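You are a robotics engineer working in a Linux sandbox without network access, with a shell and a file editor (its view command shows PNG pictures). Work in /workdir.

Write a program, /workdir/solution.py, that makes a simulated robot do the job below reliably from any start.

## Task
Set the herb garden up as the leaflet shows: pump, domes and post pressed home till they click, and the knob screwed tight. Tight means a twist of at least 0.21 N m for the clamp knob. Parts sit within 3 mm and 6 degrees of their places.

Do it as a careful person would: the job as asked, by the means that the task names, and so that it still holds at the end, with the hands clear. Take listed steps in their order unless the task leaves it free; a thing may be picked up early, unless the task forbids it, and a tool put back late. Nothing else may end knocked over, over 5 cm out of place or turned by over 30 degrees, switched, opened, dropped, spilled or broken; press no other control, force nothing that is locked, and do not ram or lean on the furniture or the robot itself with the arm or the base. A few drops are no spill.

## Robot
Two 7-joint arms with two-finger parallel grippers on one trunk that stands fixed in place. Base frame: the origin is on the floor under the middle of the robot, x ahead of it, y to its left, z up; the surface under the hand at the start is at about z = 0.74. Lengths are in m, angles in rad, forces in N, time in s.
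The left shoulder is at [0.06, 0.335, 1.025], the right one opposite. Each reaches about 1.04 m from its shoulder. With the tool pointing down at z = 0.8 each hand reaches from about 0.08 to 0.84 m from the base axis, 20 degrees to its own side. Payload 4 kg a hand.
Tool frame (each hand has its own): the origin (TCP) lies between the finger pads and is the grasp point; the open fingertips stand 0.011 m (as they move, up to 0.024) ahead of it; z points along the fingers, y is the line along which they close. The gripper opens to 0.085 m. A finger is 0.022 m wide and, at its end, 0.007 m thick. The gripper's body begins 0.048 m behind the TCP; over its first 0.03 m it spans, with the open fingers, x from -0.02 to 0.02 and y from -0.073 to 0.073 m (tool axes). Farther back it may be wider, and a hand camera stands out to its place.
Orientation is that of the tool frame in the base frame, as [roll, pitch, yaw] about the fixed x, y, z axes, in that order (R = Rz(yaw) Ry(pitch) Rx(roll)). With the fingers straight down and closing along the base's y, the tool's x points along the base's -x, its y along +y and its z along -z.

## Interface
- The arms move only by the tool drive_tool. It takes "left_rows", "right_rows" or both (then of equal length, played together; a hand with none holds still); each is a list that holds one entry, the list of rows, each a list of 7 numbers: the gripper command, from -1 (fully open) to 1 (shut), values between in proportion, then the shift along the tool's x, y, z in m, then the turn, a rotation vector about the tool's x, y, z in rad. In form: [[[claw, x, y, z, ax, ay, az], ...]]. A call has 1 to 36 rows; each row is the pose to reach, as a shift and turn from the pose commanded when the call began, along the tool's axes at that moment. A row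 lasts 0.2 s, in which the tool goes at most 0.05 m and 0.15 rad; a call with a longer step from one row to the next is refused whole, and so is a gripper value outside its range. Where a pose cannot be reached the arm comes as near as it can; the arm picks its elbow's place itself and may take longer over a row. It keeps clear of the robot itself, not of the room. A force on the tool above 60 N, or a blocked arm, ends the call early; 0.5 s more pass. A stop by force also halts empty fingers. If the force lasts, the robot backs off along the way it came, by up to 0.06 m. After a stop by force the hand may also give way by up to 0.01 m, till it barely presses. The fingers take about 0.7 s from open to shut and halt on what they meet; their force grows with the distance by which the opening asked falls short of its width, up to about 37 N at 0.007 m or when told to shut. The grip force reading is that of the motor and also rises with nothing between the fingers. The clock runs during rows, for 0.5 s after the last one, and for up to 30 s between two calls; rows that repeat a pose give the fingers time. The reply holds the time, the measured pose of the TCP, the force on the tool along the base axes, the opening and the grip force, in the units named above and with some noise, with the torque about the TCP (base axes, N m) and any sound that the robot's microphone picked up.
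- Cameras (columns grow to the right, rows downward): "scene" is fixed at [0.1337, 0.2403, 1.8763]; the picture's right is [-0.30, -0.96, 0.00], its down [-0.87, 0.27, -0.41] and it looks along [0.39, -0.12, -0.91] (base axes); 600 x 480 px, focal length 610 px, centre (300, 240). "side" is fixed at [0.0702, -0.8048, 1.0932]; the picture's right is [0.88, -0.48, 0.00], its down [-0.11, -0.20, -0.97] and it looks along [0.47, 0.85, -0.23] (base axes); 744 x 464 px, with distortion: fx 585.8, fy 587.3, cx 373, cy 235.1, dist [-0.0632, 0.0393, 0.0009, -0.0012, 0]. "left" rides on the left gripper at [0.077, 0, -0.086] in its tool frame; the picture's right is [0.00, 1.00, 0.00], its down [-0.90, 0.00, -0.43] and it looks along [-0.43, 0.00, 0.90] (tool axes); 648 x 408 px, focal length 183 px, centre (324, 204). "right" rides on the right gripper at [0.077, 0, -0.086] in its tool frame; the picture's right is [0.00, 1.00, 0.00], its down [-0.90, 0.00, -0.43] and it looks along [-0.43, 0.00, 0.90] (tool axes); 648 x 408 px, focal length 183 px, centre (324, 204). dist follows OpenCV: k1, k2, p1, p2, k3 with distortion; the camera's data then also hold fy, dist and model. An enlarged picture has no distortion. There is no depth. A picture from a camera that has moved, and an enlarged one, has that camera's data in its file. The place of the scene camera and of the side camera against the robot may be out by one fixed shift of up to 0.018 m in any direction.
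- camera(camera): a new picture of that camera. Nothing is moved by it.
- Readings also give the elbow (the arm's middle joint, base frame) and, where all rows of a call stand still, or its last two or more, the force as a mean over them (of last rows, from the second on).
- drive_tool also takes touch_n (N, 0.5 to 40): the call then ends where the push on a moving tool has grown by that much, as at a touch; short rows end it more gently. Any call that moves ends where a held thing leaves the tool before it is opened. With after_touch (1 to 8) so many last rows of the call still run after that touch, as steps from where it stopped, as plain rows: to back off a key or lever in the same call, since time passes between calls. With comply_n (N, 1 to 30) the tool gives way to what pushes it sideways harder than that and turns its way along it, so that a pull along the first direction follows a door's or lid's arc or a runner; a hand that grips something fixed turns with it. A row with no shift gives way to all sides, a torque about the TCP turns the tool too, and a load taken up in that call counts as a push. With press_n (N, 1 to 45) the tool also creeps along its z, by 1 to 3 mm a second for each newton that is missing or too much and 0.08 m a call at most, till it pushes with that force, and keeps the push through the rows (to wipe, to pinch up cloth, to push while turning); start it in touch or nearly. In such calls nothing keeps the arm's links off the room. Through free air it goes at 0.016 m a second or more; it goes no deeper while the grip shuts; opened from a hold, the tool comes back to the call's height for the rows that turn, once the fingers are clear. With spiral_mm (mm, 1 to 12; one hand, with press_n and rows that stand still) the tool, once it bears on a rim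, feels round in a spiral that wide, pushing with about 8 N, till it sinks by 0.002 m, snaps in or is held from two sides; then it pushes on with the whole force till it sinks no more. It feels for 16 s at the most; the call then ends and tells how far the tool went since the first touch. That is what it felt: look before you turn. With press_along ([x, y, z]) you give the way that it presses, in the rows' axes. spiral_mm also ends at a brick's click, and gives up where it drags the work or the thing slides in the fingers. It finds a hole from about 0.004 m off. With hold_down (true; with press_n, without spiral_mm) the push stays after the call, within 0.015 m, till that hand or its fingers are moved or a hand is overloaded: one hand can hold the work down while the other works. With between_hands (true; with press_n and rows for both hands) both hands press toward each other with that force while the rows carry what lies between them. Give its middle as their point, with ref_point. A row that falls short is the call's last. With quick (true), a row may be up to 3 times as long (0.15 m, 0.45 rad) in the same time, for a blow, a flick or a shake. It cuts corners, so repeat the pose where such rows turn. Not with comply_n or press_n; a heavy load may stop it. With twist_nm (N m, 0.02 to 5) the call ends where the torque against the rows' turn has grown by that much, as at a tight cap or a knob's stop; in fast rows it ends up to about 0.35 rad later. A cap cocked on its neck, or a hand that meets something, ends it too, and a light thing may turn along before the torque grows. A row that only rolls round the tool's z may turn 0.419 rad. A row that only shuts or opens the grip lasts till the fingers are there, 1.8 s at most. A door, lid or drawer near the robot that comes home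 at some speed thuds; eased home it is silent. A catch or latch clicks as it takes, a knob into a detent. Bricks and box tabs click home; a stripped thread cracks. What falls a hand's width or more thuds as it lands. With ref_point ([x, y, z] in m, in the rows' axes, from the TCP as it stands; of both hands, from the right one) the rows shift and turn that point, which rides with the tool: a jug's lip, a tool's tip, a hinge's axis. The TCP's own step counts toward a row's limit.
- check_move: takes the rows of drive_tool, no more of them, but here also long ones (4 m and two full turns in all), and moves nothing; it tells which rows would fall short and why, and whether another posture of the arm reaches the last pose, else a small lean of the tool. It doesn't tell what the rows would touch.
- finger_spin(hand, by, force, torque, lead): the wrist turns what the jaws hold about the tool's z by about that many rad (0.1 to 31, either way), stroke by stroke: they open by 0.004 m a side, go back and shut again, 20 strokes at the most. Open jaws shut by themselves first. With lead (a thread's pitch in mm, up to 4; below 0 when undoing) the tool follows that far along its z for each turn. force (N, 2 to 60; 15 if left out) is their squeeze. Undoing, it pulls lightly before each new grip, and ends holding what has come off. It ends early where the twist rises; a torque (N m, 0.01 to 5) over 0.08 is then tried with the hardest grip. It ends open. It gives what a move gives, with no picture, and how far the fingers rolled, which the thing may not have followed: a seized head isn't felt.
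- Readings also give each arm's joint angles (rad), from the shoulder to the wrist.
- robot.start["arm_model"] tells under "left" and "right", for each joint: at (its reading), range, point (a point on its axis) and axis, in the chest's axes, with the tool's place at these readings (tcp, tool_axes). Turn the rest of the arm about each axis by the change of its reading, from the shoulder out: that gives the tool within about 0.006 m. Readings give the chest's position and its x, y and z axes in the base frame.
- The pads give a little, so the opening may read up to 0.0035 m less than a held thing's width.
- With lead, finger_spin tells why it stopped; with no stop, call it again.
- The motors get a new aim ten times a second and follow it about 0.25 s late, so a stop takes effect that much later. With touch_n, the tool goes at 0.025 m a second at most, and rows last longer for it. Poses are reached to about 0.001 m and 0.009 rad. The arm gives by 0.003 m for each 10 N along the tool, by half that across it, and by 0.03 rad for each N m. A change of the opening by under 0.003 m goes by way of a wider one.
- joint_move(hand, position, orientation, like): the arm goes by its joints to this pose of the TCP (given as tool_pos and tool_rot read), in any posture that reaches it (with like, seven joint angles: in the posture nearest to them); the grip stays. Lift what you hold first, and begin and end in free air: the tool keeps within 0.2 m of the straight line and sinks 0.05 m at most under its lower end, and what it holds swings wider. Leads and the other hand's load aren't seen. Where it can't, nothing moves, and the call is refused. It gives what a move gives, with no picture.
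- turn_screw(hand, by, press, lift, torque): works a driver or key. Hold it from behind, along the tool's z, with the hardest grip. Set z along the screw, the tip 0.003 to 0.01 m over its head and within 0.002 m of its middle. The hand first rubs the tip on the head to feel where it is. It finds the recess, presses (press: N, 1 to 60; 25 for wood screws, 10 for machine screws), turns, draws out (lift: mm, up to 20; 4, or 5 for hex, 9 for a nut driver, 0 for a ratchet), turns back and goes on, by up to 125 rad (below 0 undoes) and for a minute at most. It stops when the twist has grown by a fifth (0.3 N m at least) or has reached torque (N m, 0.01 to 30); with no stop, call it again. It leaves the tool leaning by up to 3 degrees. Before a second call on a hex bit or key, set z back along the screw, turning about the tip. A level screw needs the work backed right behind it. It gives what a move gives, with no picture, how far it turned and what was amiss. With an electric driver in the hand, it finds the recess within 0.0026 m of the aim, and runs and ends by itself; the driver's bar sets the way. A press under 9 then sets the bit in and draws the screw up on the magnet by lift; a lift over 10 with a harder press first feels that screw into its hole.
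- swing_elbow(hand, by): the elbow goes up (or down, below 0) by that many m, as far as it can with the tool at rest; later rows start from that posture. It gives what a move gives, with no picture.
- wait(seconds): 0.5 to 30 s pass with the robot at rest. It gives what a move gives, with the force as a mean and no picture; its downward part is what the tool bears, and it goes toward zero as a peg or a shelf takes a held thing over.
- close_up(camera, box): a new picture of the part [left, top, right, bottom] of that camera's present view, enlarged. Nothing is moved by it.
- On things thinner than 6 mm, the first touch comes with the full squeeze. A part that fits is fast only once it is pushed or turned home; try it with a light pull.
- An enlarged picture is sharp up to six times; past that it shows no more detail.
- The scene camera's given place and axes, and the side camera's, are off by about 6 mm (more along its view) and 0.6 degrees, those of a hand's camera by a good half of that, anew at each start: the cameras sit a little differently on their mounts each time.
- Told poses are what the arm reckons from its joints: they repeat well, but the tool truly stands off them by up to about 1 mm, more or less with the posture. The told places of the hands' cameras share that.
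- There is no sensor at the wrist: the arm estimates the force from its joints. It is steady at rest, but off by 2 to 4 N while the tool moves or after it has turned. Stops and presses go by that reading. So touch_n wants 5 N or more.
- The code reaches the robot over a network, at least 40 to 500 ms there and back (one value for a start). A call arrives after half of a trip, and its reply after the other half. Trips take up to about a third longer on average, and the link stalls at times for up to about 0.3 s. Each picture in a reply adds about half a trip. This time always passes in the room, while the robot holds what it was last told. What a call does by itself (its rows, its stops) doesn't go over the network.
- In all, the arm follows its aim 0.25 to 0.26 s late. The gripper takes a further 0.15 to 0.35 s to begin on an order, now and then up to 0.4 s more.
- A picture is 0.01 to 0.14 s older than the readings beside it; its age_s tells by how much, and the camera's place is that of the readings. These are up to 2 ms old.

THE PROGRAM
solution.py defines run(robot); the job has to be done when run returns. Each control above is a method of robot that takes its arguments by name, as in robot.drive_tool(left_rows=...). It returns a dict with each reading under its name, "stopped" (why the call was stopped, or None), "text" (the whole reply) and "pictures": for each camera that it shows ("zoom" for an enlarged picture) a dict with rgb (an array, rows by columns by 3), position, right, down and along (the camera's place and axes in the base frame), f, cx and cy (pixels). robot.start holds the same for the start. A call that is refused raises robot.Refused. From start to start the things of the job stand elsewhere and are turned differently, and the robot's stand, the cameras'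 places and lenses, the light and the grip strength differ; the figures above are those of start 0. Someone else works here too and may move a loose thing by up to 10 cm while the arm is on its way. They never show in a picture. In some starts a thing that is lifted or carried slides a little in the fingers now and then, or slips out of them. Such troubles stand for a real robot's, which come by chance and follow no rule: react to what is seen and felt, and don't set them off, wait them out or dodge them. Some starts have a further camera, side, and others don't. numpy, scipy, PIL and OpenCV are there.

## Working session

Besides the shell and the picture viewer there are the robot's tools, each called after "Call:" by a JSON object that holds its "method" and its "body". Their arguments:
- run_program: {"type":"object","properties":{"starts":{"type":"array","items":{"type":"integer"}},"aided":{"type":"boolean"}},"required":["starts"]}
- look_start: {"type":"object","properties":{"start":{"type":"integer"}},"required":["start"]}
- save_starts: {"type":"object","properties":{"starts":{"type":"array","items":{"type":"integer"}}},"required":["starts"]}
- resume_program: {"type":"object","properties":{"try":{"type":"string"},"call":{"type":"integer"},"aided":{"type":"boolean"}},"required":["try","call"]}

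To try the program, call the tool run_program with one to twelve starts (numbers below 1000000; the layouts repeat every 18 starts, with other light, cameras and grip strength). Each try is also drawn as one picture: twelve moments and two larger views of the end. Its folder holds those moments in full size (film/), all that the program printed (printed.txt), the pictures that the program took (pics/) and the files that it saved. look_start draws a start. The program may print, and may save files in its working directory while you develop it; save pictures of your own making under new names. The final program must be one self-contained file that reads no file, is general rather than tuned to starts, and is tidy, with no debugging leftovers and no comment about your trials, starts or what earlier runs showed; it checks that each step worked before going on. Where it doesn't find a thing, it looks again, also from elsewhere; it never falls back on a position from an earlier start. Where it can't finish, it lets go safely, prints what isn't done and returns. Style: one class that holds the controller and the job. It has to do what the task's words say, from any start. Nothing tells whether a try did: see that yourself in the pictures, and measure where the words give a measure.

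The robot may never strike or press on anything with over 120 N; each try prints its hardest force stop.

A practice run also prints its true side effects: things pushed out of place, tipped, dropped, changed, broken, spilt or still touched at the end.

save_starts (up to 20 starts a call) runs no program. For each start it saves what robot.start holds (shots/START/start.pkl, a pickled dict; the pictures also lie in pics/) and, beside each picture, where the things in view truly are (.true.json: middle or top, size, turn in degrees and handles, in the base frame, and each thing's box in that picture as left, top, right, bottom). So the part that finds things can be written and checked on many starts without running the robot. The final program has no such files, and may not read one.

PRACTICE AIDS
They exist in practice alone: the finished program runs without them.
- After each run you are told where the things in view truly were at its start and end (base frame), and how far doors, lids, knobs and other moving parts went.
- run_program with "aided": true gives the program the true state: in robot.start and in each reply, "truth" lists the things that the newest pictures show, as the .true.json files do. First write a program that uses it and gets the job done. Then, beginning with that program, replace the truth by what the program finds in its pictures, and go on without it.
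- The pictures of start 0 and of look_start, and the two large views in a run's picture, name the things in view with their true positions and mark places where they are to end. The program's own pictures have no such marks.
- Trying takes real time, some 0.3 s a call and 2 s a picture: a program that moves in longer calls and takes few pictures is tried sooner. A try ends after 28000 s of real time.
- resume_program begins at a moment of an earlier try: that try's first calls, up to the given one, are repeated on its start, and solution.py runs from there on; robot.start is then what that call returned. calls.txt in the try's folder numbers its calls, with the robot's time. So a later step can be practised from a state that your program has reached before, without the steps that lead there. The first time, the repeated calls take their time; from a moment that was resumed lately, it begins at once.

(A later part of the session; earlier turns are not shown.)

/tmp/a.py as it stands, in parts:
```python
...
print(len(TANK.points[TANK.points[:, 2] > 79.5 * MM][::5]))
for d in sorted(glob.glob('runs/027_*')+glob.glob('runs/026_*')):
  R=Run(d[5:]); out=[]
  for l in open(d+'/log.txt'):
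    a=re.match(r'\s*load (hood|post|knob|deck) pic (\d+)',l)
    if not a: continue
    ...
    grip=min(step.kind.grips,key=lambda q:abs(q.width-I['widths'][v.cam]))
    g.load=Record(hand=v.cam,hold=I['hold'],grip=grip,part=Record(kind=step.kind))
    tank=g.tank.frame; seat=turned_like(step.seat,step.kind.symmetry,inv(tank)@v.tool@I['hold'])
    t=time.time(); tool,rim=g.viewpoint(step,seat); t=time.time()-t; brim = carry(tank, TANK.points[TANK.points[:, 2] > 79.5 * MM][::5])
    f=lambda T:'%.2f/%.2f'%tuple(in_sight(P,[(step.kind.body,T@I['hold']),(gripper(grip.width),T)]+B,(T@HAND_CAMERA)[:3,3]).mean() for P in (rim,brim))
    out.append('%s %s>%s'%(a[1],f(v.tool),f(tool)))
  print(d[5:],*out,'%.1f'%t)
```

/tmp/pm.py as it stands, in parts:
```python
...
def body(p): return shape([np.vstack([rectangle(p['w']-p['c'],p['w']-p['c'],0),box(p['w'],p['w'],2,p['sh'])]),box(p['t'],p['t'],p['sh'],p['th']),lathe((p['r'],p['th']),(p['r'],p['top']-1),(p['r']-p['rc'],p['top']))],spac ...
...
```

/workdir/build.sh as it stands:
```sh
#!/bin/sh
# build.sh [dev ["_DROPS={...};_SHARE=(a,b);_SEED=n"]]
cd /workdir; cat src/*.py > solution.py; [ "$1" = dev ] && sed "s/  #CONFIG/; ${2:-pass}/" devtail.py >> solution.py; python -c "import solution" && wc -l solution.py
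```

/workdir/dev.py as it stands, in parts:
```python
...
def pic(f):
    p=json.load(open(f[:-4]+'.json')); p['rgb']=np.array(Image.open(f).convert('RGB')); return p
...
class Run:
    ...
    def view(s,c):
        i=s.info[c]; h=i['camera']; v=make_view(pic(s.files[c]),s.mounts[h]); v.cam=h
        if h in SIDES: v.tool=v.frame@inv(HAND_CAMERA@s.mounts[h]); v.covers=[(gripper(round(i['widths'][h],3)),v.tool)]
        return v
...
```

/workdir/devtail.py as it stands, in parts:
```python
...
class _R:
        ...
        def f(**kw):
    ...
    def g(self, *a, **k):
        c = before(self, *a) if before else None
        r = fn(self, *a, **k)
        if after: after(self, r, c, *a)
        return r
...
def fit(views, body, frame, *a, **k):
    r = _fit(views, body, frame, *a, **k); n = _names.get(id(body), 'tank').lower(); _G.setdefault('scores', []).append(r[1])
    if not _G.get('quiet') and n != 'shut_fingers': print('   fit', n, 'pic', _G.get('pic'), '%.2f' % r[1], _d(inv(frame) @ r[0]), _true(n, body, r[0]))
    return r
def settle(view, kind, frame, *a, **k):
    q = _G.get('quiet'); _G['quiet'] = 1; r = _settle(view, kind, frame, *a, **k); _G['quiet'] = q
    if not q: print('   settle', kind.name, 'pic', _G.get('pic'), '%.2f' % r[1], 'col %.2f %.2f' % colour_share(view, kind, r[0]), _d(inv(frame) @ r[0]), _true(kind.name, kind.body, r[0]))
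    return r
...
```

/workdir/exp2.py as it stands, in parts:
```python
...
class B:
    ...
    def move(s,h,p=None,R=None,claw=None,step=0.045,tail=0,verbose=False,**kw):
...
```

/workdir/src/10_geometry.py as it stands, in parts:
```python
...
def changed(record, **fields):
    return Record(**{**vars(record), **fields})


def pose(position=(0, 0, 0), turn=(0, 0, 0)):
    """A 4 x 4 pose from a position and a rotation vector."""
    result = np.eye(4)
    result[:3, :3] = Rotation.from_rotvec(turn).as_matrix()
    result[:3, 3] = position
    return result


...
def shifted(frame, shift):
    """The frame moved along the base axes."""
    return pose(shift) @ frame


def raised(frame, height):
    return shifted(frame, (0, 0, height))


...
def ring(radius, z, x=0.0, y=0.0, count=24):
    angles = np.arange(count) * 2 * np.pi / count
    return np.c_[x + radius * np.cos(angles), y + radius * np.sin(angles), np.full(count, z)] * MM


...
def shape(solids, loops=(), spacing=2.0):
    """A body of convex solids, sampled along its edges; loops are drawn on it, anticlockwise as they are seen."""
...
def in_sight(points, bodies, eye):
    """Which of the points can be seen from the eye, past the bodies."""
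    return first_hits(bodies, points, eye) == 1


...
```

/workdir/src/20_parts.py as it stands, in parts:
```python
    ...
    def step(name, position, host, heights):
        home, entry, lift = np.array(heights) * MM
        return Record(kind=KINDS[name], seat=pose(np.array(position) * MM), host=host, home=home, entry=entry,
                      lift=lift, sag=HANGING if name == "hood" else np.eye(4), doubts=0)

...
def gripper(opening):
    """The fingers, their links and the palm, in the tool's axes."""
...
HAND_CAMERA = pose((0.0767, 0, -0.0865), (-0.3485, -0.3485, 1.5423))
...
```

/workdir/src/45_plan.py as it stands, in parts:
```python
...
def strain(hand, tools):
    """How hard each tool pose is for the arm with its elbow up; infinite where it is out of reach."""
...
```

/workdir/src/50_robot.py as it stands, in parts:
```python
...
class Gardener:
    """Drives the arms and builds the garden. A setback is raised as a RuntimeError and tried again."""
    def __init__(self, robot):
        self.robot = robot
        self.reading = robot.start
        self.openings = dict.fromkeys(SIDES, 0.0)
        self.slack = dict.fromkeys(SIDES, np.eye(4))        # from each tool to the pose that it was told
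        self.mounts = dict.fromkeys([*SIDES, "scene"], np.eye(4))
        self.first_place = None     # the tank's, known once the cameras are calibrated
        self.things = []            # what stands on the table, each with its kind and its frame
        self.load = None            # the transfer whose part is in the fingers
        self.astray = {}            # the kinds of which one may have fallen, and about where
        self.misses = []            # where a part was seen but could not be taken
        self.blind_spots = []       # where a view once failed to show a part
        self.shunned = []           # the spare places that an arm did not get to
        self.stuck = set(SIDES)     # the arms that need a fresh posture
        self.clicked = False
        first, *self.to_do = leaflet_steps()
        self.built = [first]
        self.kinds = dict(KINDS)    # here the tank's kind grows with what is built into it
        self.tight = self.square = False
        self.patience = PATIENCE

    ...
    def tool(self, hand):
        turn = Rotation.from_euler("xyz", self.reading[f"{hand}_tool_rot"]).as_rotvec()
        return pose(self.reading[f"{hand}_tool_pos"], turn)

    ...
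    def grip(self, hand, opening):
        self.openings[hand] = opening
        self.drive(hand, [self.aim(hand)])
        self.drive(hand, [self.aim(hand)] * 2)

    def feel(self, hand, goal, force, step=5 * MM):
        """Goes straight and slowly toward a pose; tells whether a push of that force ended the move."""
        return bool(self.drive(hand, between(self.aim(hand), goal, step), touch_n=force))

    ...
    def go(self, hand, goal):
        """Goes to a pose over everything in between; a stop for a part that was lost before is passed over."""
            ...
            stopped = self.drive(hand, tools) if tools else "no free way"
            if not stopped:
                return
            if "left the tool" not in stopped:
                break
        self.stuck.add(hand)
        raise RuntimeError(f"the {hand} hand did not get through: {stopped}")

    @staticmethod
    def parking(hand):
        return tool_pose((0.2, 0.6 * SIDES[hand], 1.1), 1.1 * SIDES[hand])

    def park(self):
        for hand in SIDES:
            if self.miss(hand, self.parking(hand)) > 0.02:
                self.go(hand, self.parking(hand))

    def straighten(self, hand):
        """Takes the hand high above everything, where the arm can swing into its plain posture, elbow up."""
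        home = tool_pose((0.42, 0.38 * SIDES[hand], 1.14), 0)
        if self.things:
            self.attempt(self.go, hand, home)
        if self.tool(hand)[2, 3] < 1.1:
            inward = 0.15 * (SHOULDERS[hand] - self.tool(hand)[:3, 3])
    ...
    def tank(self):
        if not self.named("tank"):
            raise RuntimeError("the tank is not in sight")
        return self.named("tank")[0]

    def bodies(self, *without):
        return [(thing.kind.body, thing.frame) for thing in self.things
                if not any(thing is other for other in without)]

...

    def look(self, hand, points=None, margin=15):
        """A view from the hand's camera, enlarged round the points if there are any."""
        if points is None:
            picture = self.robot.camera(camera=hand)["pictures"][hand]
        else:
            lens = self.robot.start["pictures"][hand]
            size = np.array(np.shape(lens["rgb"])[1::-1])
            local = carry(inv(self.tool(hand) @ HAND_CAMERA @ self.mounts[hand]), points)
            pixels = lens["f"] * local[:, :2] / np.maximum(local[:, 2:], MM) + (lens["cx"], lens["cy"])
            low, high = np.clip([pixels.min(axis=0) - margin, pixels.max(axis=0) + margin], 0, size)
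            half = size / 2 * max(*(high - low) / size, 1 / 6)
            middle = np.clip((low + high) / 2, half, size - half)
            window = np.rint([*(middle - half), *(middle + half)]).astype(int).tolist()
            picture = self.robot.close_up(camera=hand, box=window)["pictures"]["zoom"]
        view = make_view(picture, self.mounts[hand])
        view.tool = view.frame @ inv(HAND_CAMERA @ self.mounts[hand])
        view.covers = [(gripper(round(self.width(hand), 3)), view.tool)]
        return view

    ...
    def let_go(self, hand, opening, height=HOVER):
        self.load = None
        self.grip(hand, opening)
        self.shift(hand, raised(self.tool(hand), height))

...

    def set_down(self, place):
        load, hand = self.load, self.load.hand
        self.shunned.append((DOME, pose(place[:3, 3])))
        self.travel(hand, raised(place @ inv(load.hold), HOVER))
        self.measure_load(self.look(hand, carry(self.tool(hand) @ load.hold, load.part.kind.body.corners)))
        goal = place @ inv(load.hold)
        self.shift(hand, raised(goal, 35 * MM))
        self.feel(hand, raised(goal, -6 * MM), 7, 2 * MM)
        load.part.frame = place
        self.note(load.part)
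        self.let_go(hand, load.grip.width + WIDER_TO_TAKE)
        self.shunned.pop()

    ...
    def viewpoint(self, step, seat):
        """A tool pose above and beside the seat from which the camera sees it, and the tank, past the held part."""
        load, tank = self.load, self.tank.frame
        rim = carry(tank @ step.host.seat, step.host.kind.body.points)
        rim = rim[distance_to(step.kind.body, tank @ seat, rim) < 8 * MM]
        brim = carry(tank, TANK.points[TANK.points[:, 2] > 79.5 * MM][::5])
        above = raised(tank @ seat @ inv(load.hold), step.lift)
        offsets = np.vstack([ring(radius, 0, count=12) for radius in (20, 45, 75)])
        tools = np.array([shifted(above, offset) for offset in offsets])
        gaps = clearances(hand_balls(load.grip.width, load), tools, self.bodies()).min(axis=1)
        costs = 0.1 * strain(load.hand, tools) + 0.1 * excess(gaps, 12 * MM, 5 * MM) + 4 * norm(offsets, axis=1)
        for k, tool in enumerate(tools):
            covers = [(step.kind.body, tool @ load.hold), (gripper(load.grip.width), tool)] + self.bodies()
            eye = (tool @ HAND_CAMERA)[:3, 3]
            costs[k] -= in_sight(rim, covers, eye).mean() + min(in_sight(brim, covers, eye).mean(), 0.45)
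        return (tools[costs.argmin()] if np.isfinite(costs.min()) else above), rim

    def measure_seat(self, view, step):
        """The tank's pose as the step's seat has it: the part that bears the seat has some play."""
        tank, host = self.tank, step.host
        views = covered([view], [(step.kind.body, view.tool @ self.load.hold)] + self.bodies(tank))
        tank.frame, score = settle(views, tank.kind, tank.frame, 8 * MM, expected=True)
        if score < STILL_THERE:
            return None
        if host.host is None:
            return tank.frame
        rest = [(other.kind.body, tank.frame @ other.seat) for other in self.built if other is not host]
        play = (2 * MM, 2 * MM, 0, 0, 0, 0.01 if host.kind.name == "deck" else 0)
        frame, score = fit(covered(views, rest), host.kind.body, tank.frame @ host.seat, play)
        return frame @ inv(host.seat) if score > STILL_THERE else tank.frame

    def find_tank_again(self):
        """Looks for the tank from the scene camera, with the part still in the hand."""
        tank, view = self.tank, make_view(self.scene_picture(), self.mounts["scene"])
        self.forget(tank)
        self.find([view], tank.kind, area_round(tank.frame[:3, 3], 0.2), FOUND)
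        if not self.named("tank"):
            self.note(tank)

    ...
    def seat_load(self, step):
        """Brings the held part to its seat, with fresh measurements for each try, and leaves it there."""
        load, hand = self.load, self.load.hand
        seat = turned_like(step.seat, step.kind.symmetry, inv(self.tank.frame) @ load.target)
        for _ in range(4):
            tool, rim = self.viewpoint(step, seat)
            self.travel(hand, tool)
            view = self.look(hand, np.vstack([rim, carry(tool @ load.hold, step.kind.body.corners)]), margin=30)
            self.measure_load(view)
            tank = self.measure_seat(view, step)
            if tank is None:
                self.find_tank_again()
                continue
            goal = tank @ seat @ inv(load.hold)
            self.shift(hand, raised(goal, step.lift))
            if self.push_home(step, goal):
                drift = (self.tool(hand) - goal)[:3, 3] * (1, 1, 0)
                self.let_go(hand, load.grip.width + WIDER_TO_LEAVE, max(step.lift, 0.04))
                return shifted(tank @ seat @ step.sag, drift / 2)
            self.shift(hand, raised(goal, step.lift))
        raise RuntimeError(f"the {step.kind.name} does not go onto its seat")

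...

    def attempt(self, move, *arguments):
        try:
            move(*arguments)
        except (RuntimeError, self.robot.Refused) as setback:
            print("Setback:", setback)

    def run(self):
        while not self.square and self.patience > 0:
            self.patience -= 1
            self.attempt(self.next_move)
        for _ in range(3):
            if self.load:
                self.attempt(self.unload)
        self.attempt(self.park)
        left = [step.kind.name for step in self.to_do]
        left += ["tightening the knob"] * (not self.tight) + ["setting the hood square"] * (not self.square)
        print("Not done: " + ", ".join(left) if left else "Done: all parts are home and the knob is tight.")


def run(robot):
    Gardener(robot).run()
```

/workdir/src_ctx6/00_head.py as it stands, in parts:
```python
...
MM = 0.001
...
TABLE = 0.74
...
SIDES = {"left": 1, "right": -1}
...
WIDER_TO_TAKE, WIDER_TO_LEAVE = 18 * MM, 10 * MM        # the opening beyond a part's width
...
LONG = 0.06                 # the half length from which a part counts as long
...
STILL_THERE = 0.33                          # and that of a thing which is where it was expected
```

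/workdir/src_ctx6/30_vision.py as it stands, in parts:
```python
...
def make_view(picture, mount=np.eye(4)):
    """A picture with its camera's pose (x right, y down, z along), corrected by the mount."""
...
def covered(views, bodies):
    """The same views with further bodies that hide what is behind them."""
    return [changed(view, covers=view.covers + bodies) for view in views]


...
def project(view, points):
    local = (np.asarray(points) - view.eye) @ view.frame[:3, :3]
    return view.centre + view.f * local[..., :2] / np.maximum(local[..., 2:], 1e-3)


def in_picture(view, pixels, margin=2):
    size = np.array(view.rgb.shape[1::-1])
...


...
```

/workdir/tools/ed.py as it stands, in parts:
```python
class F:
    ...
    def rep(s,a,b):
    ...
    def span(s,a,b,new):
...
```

View /workdir/v/s.png

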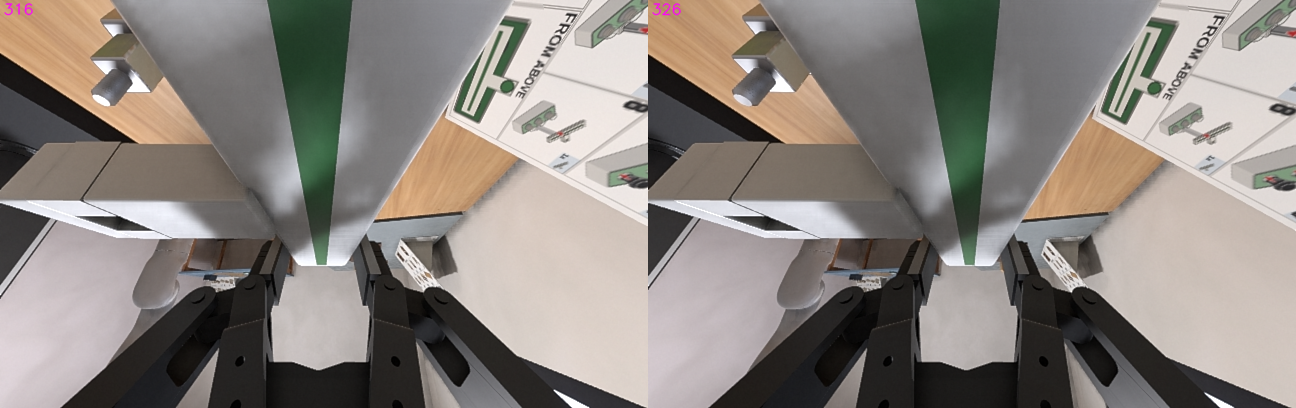

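```bash
cd /workdir; cat > /tmp/e.py <<'E'
import sys; sys.path.insert(0,'/workdir/tools')
from ed import F
with F('src/50_robot.py') as f:
    f.rep('''            eye = (tool @ HAND_CAMERA)[:3, 3]
            costs[k] -= in_sight(rim, covers, eye).mean() + min(in_sight(brim, covers, eye).mean(), 0.45)
''','''            lens = self.lens_at(load.hand, tool)
            for points, enough in ((rim, 1), (brim, 0.45)):
                shown = in_picture(lens, project(lens, points), 20) & in_sight(points, covers, lens.eye)
                costs[k] -= min(shown.mean(), enough)
''')
    f.rep('for radius in (20, 45, 75)','for radius in (20, 45, 75, 105)')
    f.rep('''        self.mounts = dict.fromkeys([*SIDES, "scene"], np.eye(4))
''','''        self.lenses = {hand: make_view(robot.start["pictures"][hand]) for hand in SIDES}
        self.mounts = dict.fromkeys([*SIDES, "scene"], np.eye(4))
''')
    f.span('''    def look(self''','''            low, high = np.clip''','''    def lens_at(self, hand, tool):
        """A view that tells what the hand's camera would take in with the tool at that pose."""
        frame = tool @ HAND_CAMERA @ self.mounts[hand]
        return changed(self.lenses[hand], frame=frame, eye=frame[:3, 3])

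    def look(self, hand, points=None, margin=15):
        """A view from the hand's camera, enlarged round the points if there are any."""
        if points is None:
            picture = self.robot.camera(camera=hand)["pictures"][hand]
        else:
            lens = self.lens_at(hand, self.tool(hand))
            size, pixels = np.array(lens.rgb.shape[1::-1]), project(lens, points)
''')
E
python /tmp/e.py; python - <<'E'
s=open('/tmp/a.py').read()
s=s.replace("g.load=Record","g.mounts=R.mounts; g.lenses={h:make_view(pic(d+'/pics/000_%s.png'%h)) for h in SIDES}; g.load=Record")
s=s.replace("in_sight(P,[(step.kind.body,T@I['hold']),(gripper(grip.width),T)]+B,(T@HAND_CAMERA)[:3,3]).mean()","(in_picture(g.lens_at(v.cam,T),project(g.lens_at(v.cam,T),P),20)&in_sight(P,[(step.kind.body,T@I['hold']),(gripper(grip.width),T)]+B,(T@HAND_CAMERA)[:3,3])).mean()")
s=s.replace("'%s %s>%s'%(a[1],f(v.tool),f(tool))","'%s %s>%s r%.0f'%(a[1],f(v.tool),f(tool),norm((tool@I['hold']-tank@seat)[:2,3])/MM)")
open('/tmp/a.py','w').write(s)
E
python /tmp/a.py
```

```text
194
026_start19 deck 0.37/0.42>0.46/0.54 r45 post 0.81/0.98>1.00/0.98 r20 hood 0.50/0.00>0.49/0.00 r20 hood 0.49/0.00>0.49/0.00 r20 knob 0.53/0.38>0.51/0.42 r20 0.4
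026_start24 deck 0.37/0.49>0.38/0.50 r20 post 1.00/0.75>1.00/0.74 r20 hood 0.69/0.79>0.64/0.78 r20 knob 0.49/0.82>0.48/0.82 r20 0.4
026_start25 deck 0.38/0.50>0.38/0.50 r20 post 1.00/0.63>1.00/0.64 r20 hood 0.69/0.78>0.69/0.78 r20 knob 0.50/0.63>0.48/0.53 r20 0.4
026_start26 deck 0.38/0.50>0.38/0.50 r20 post 1.00/0.75>1.00/0.74 r20 hood 0.69/0.78>0.69/0.78 r20 knob 0.50/0.23>0.47/0.33 r20 0.5
026_start27 deck 0.37/0.42>0.45/0.54 r45 post 1.00/0.99>1.00/0.99 r20 hood 0.68/0.26>0.68/0.18 r45 knob 0.50/0.43>0.50/0.37 r20 0.4
026_start28 deck 0.38/0.50>0.38/0.50 r20 post 0.69/0.32>1.00/0.49 r20 hood 0.69/0.78>0.69/0.79 r20 knob 0.53/0.22>0.49/0.43 r45 knob 0.50/0.51>0.50/0.54 r20 knob 0.50/0.51>0.50/0.53 r20 knob 0.50/0.52>0.50/0.54 r20 knob 0.50/0.51>0.50/0.54 r20 0.4
026_start29 deck 0.37/0.49>0.38/0.50 r20 post 0.78/0.64>1.00/0.63 r20 hood 0.72/0.84>0.70/0.85 r45 knob 0.49/0.61>0.50/0.53 r20 0.4
026_start30 deck 0.37/0.42>0.46/0.54 r45 deck 0.37/0.42>0.46/0.54 r45 post 1.00/0.99>1.00/0.99 r20 hood 0.68/0.35>0.68/0.04 r45 knob 0.50/0.42>0.50/0.43 r20 0.4
027_start23 deck 0.38/0.50>0.38/0.50 r20 post 1.00/0.63>1.00/0.64 r20 hood 0.71/0.84>0.71/0.84 r45 knob 0.50/0.53>0.50/0.63 r20 0.4
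027_start27 deck 0.37/0.42>0.45/0.54 r45 post 1.00/0.99>1.00/0.99 r20 hood 0.68/0.29>0.68/0.18 r45 hood 0.68/0.02>0.68/0.10 r45 knob 0.48/0.42>0.50/0.37 r20 0.4
027_start28 deck 0.38/0.50>0.38/0.50 r20 post 0.69/0.32>1.00/0.49 r20 hood 0.69/0.78>0.69/0.78 r20 knob 0.54/0.22>0.49/0.47 r45 0.4
027_start31 deck 0.38/0.50>0.38/0.50 r20 post 1.00/0.74>1.00/0.75 r20 hood 0.69/0.79>0.69/0.78 r20 knob 0.50/0.63>0.50/0.54 r20 0.4
027_start32 deck 0.37/0.42>0.45/0.52 r45 post 0.00/0.23>1.00/0.66 r105 hood 0.68/0.27>0.66/0.35 r45 knob 0.50/0.39>0.47/0.59 r20 0.4
027_start33 deck 0.38/0.50>0.38/0.50 r20 post 1.00/0.76>1.00/0.75 r20 hood 0.68/0.79>0.68/0.79 r20 knob 0.50/0.43>0.49/0.53 r20 0.4
027_start34 deck 0.37/0.42>0.46/0.53 r45 post 1.00/0.87>1.00/0.89 r20 hood 0.68/0.34>0.68/0.34 r45 knob 0.50/0.35>0.49/0.58 r20 0.4
027_start35 deck 0.38/0.50>0.34/0.45 r20 post 1.00/0.76>1.00/0.75 r20 hood 0.69/0.52>0.68/0.52 r45 knob 0.51/0.82>0.51/0.81 r20 0.4
```

```bash
cd /workdir; python - <<'E'
s=open('/tmp/a.py').read()
s=s.replace("sorted(glob.glob('runs/027_*')+glob.glob('runs/026_*'))","['runs/027_start27','runs/026_start19','runs/026_start30']").replace("(hood|post|knob|deck)","(hood)")
s=s.replace("    out.append(","""    ab=raised(tank@seat@inv(I['hold']),step.lift)
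    for r in (20,45,75,105,135): print(r,*['%s|%s'%(f(shifted(ab,o)).replace('0.','.'),'%.0f'%strain(v.cam,shifted(ab,o))[0]) for o in ring(r,0,count=12)])
    break
    out.append(""")
exec(s)
E
```

```text
194
20 .00/.18|2 .08/.20|2 .41/.04|1 .53/.03|1 .49/.02|1 .34/.16|0 .00/.30|0 .00/.27|0 .00/.00|1 .00/.00|1 .00/.00|1 .00/.06|2
45 .00/.21|inf .42/.26|inf .68/.28|inf .68/.05|1 .68/.18|0 .30/.36|0 .00/.35|0 .00/.31|0 .05/.26|0 .40/.00|1 .48/.05|inf .04/.14|inf
75 .56/.28|inf .69/.40|inf .68/.34|inf .65/.05|1 .56/.38|0 .00/.46|0 .00/.44|0 .00/.39|0 .00/.27|0 .00/.00|1 .60/.09|inf .59/.18|inf
105 .69/.37|inf .68/.40|inf .66/.39|inf .67/.33|1 .24/.36|0 .00/.51|0 .47/.53|0 .13/.47|0 .00/.32|0 .05/.22|1 .02/.07|inf .67/.23|inf
135 .69/.54|inf .68/.62|inf .67/.33|inf .13/.34|2 .00/.33|0 .49/.58|0 .65/.90|0 .55/.66|0 .00/.36|0 .13/.21|2 .00/.06|inf .67/.31|inf
027_start27 0.5
20 .64/.00|inf .37/.00|inf .16/.00|2 .08/.00|1 .04/.00|1 .01/.00|1 .01/.00|1 .15/.00|1 .39/.00|1 .49/.00|2 .66/.00|inf .65/.00|inf
45 .46/.00|inf .16/.00|inf .01/.00|inf .00/.00|1 .00/.00|0 .00/.00|0 .00/.00|0 .00/.00|0 .00/.00|1 .00/.00|2 .12/.00|inf .64/.00|inf
75 .36/.00|inf .00/.00|inf .00/.00|inf .00/.00|1 .00/.00|0 .00/.00|0 .00/.00|0 .00/.00|0 .00/.00|1 .00/.00|inf .00/.00|inf .05/.00|inf
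105 .51/.02|inf .00/.01|inf .00/.00|inf .00/.00|1 .00/.00|0 .00/.00|0 .00/.00|0 .00/.00|0 .00/.00|0 .00/.00|inf .00/.00|inf .00/.00|inf
135 .17/.18|inf .00/.02|inf .02/.00|inf .00/.00|1 .00/.00|0 .46/.12|0 .18/.05|0 .00/.00|0 .00/.00|0 .00/.00|inf .00/.00|inf .00/.08|inf
026_start19 0.6
20 .00/.18|1 .13/.20|1 .43/.03|1 .54/.03|0 .49/.02|0 .29/.23|0 .00/.30|0 .00/.27|0 .00/.00|0 .00/.00|1 .00/.00|1 .00/.10|1
45 .00/.22|inf .53/.26|2 .68/.28|1 .68/.04|0 .68/.35|0 .19/.36|0 .00/.35|0 .00/.31|0 .09/.25|0 .42/.00|1 .47/.10|2 .00/.14|inf
75 .57/.30|inf .69/.38|inf .66/.34|1 .65/.04|0 .45/.38|0 .00/.46|0 .00/.44|0 .00/.38|0 .00/.27|0 .02/.00|1 .63/.10|inf .54/.19|inf
105 .68/.37|inf .68/.38|inf .66/.38|inf .67/.04|0 .07/.40|0 .00/.53|0 .53/.53|0 .07/.47|0 .00/.27|0 .00/.00|2 .03/.10|inf .67/.25|inf
135 .68/.55|inf .68/.64|inf .67/.34|inf .19/.27|0 .00/.35|0 .57/.83|0 .68/.87|0 .35/.64|0 .00/.33|0 .15/.18|inf .00/.06|inf .67/.41|inf
026_start30 0.6
```

```bash
cd /workdir; cat tools/stat.py; python tools/stat.py 025 026 027; for r in 025 026 027; do python tools/sum.py $r 40 | grep -oE '\b(PU|DE|BA|PL|DO|PO|HO|KN)(-FAIL#[0-9]+)?(\*[0-9]+)?@*' ; done | sed 's/#[0-9]*//' | sort | uniq -c | tr '\n' ' '
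```

```text
import sys,re,glob,numpy as np,collections
D=collections.defaultdict(list)
for pat in sys.argv[1:]:
  for r in sorted(glob.glob(f'/workdir/runs/{pat}*')):
    prev=''
    for l in open(r+'/log.txt'):
        l=l.strip()
        if l.startswith('#'): continue
        m=re.match(r'(load|fit|settle) (\w+) pic \d+ ([\d.]+).*?\((\S+) (\S+) (\S+)\|(\S+) (\S+) (\S+)\).*ERR\((\S+) (\S+) (\S+)',l)
        if m and (m[1]=='load' or prev.startswith('PUSH') and m[1]=='fit'): D[m[1],m[2]].append([float(x) for x in m.groups()[2:]])
        prev=l
np.set_printoptions(precision=2,suppress=True,linewidth=200)
for k in sorted(D):
    a=np.array(D[k]); print(k,len(a),'\n  mean',a.mean(0),'\n  min ',a.min(0),'\n  max ',a.max(0))
('fit', 'basket') 69 
  mean [ 0.88  0.03 -0.11  1.04  0.08  0.15  0.02  0.33  0.04  1.04] 
  min  [ 0.81 -2.   -2.3  -0.1  -0.4  -0.2  -0.3  -1.2  -1.4  -0.1 ] 
  max  [0.93 1.5  1.2  3.   0.8  0.6  0.7  2.7  1.4  3.  ]
('fit', 'deck') 24 
  mean [ 0.85  0.12 -0.21  0.62  0.3   0.08 -0.01  0.38 -0.12  0.62] 
  min  [ 0.72 -0.8  -1.7  -0.7  -0.7  -0.1  -0.4  -1.1  -1.1  -0.7 ] 
  max  [0.93 1.1  1.   4.   1.4  0.9  0.4  2.9  1.5  4.  ]
('fit', 'hood') 23 
  mean [ 0.69 -0.1   0.55 -1.55  0.94  0.09 -0.09  0.9   0.   -1.49] 
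  min  [ 0.59 -1.   -1.1  -3.4   0.4  -1.2  -0.6  -0.8  -1.   -3.6 ] 
  max  [0.86 0.8  1.9  0.   1.6  2.   0.7  2.8  2.1  0.1 ]
('fit', 'knob') 23 
  mean [ 0.76  0.13 -0.01  1.7  -0.02 -0.04  0.04  0.2   0.06  1.7 ] 
  min  [ 0.28 -1.8  -1.5   0.1  -1.4  -3.9  -0.3  -8.5  -1.2   0.1 ] 
  max  [0.85 2.4  2.5  7.7  2.   2.6  0.4  4.2  1.7  7.6 ]
('fit', 'plug') 69 
  mean [ 0.83  0.38 -0.2   1.86 -0.    0.21 -0.03  0.61 -0.15  1.6 ] 
  min  [ 0.74 -0.6  -1.3   0.1  -1.4  -2.1  -0.2  -0.6  -1.7  -0.1 ] 
  max  [0.93 1.9  0.7  5.8  1.1  1.9  0.2  2.   1.6  5.5 ]
('load', 'basket') 69 
  mean [ 0.79  0.19 -0.13  0.32  0.01 -0.07  0.01  0.34 -0.04  0.81] 
  min  [ 0.61 -1.3  -1.5  -4.4  -1.1  -4.   -0.1  -1.4  -1.6  -0.3 ] 
  max  [0.89 2.5  1.6  2.8  2.2  1.2  0.1  2.9  1.4  2.4 ]
('load', 'deck') 25 
  mean [ 0.86  0.17 -0.03 -0.06  0.06  0.14  0.06  0.32 -0.1   0.32] 
  min  [ 0.47 -0.5  -0.6  -5.2  -0.8  -0.2  -0.2  -0.5  -0.9  -1.  ] 
  max  [0.89 0.5  0.4  1.4  0.6  0.6  0.5  2.8  1.3  2.5 ]
('load', 'dome') 69 
  mean [ 0.85  0.06 -0.1   1.11 -0.15 -0.23 -0.01  0.39 -0.   -1.39] 
  min  [ 0.38 -1.8  -1.1  -0.4  -0.9  -1.3  -0.1  -1.2  -2.   -2.6 ] 
  max  [0.9 1.2 1.  6.9 0.7 0.6 0.1 2.5 1.9 0.8]
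('load', 'hood') 25 
  mean [ 0.63 -0.13 -0.9  -0.65  0.44  0.19 -0.03  0.2  -0.05  0.02] 
  min  [ 0.44 -1.6  -3.1  -5.3  -0.7  -1.1  -0.5  -1.2  -1.   -1.6 ] 
  max  [0.82 0.9  0.4  2.2  6.4  4.1  0.6  2.9  1.1  2.7 ]
('load', 'knob') 28 
  mean [ 0.78 -0.11  0.06  0.73 -0.01  0.02 -0.    0.33  0.08  0.52] 
  min  [ 0.62 -1.6  -1.6  -0.7  -0.9  -0.5  -0.1  -0.6  -1.   -1.  ] 
  max  [0.83 1.7  1.6  7.   0.4  0.6  0.   3.1  1.1  1.8 ]
('load', 'plug') 72 
  mean [ 0.83 -0.2   0.07 -0.38  0.01  0.04 -0.02  0.21  0.02 -0.19] 
  min  [ 0.6 -2.1 -0.7 -4.7 -1.  -1.1 -0.1 -1.1 -1.9 -1.8] 
  max  [0.89 1.2  1.2  2.9  1.3  0.6  0.1  1.9  2.2  1.7 ]
('load', 'post') 23 
  mean [ 0.78 -0.11  0.15 -0.37  0.03  0.07  0.09 -0.09  0.4  -0.47] 
  min  [ 0.65 -2.3  -1.2  -1.8  -0.4  -1.   -0.5  -0.9  -0.6  -1.4 ] 
  max  [0.83 4.3  1.4  1.5  0.5  0.5  0.7  2.1  2.   0.6 ]
('load', 'pump') 25 
  mean [ 0.82 -0.07  0.11 -0.41  0.04  0.06  0.03  0.26 -0.09  0.32] 
  min  [ 0.5 -1.2 -1.  -6.1 -4.3 -0.8 -0.3 -0.8 -1.  -1.1] 
  max  [0.89 0.2  1.9  1.2  1.4  1.2  0.6  2.2  0.7  2.4 ]
     68 BA       1 BA@      21 DE       1 DE*2       1 DE*3       1 DE*4       1 DE-FAIL*15      69 DO      21 HO       2 HO*2       1 HO-FAIL      20 KN       4 KN-FAIL@       3 KN@      69 PL       1 PL-FAIL@      20 PO       3 PO*2      16 PU       7 PU@ 
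```

```bash
cd /workdir; cat > /tmp/e.py <<'E'
import sys; sys.path.insert(0,'/workdir/tools')
from ed import F
with F('src/50_robot.py') as f:
    f.span('''    def measure_seat''','''    def find_tank_again''','''    def measure_seat(self, view, step, rim):
        """The tank's pose as the step's seat has it: the part that bears the seat has some play."""
        tank, host, views, play = self.tank, step.host, [view], 2 * MM
        if step.kind.body.radius > LONG:        # a view that takes in all of such a part shows its seat small
            views, play = [view, self.look(self.load.hand, rim, margin=30)], 4 * MM
        views = covered(views, [(step.kind.body, view.tool @ self.load.hold)] + self.bodies(tank))
        tank.frame, score = settle(views, tank.kind, tank.frame, 8 * MM, expected=True)
        if score < STILL_THERE:
            return None
        if host.host is None:
            return tank.frame
        rest = [(other.kind.body, tank.frame @ other.seat) for other in self.built if other is not host]
        spread = (play, play, 0, 0, 0, 0.01 if host.kind.name == "deck" else 0)
        frame, score = fit(covered(views[-1:], rest), host.kind.body, tank.frame @ host.seat, spread)
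        return frame @ inv(host.seat) if score > STILL_THERE else tank.frame

''')
    f.rep('self.measure_seat(view, step)','self.measure_seat(view, step, rim)')
    f.rep('''    def attempt(self, move, *arguments):
        try:
            move(*arguments)
        except (RuntimeError, self.robot.Refused) as setback:
            print("Setback:", setback)
''','''    @staticmethod
    def attempt(move, *arguments):
        """Makes a move; whatever goes wrong in it, the job goes on or is wound up safely."""
        try:
            move(*arguments)
        except Exception as setback:
            print("Setback:", setback)
''')
    f.rep('''        for _ in range(3):
            if self.load:
                self.attempt(self.unload)
''','''        for move in (self.unload, self.unload, self.lower_load):
            if self.load:
                self.attempt(move)
''')
    f.rep('''    def set_down(self, place):''','''    def lower_load(self):
        """Lowers the held part just where it is until something bears it, and lets go."""
        load, tool = self.load, self.tool(self.load.hand)
        if self.feel(load.hand, raised(tool, TABLE - tool[2, 3]), 7):
            self.let_go(load.hand, load.grip.width + WIDER_TO_LEAVE)

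    def set_down(self, place):''')
with F('devtail.py') as f:
    f.rep('''def run(robot):''','''def _attempt(move, *a):
    import traceback
    try: move(*a)
    except Exception as e:
        print('Setback:', e)
        if not isinstance(e, RuntimeError): print(traceback.format_exc())
Gardener.attempt = staticmethod(_attempt)
def run(robot):''')
E
python /tmp/e.py; ./build.sh dev
```

```text
1809 solution.py
```

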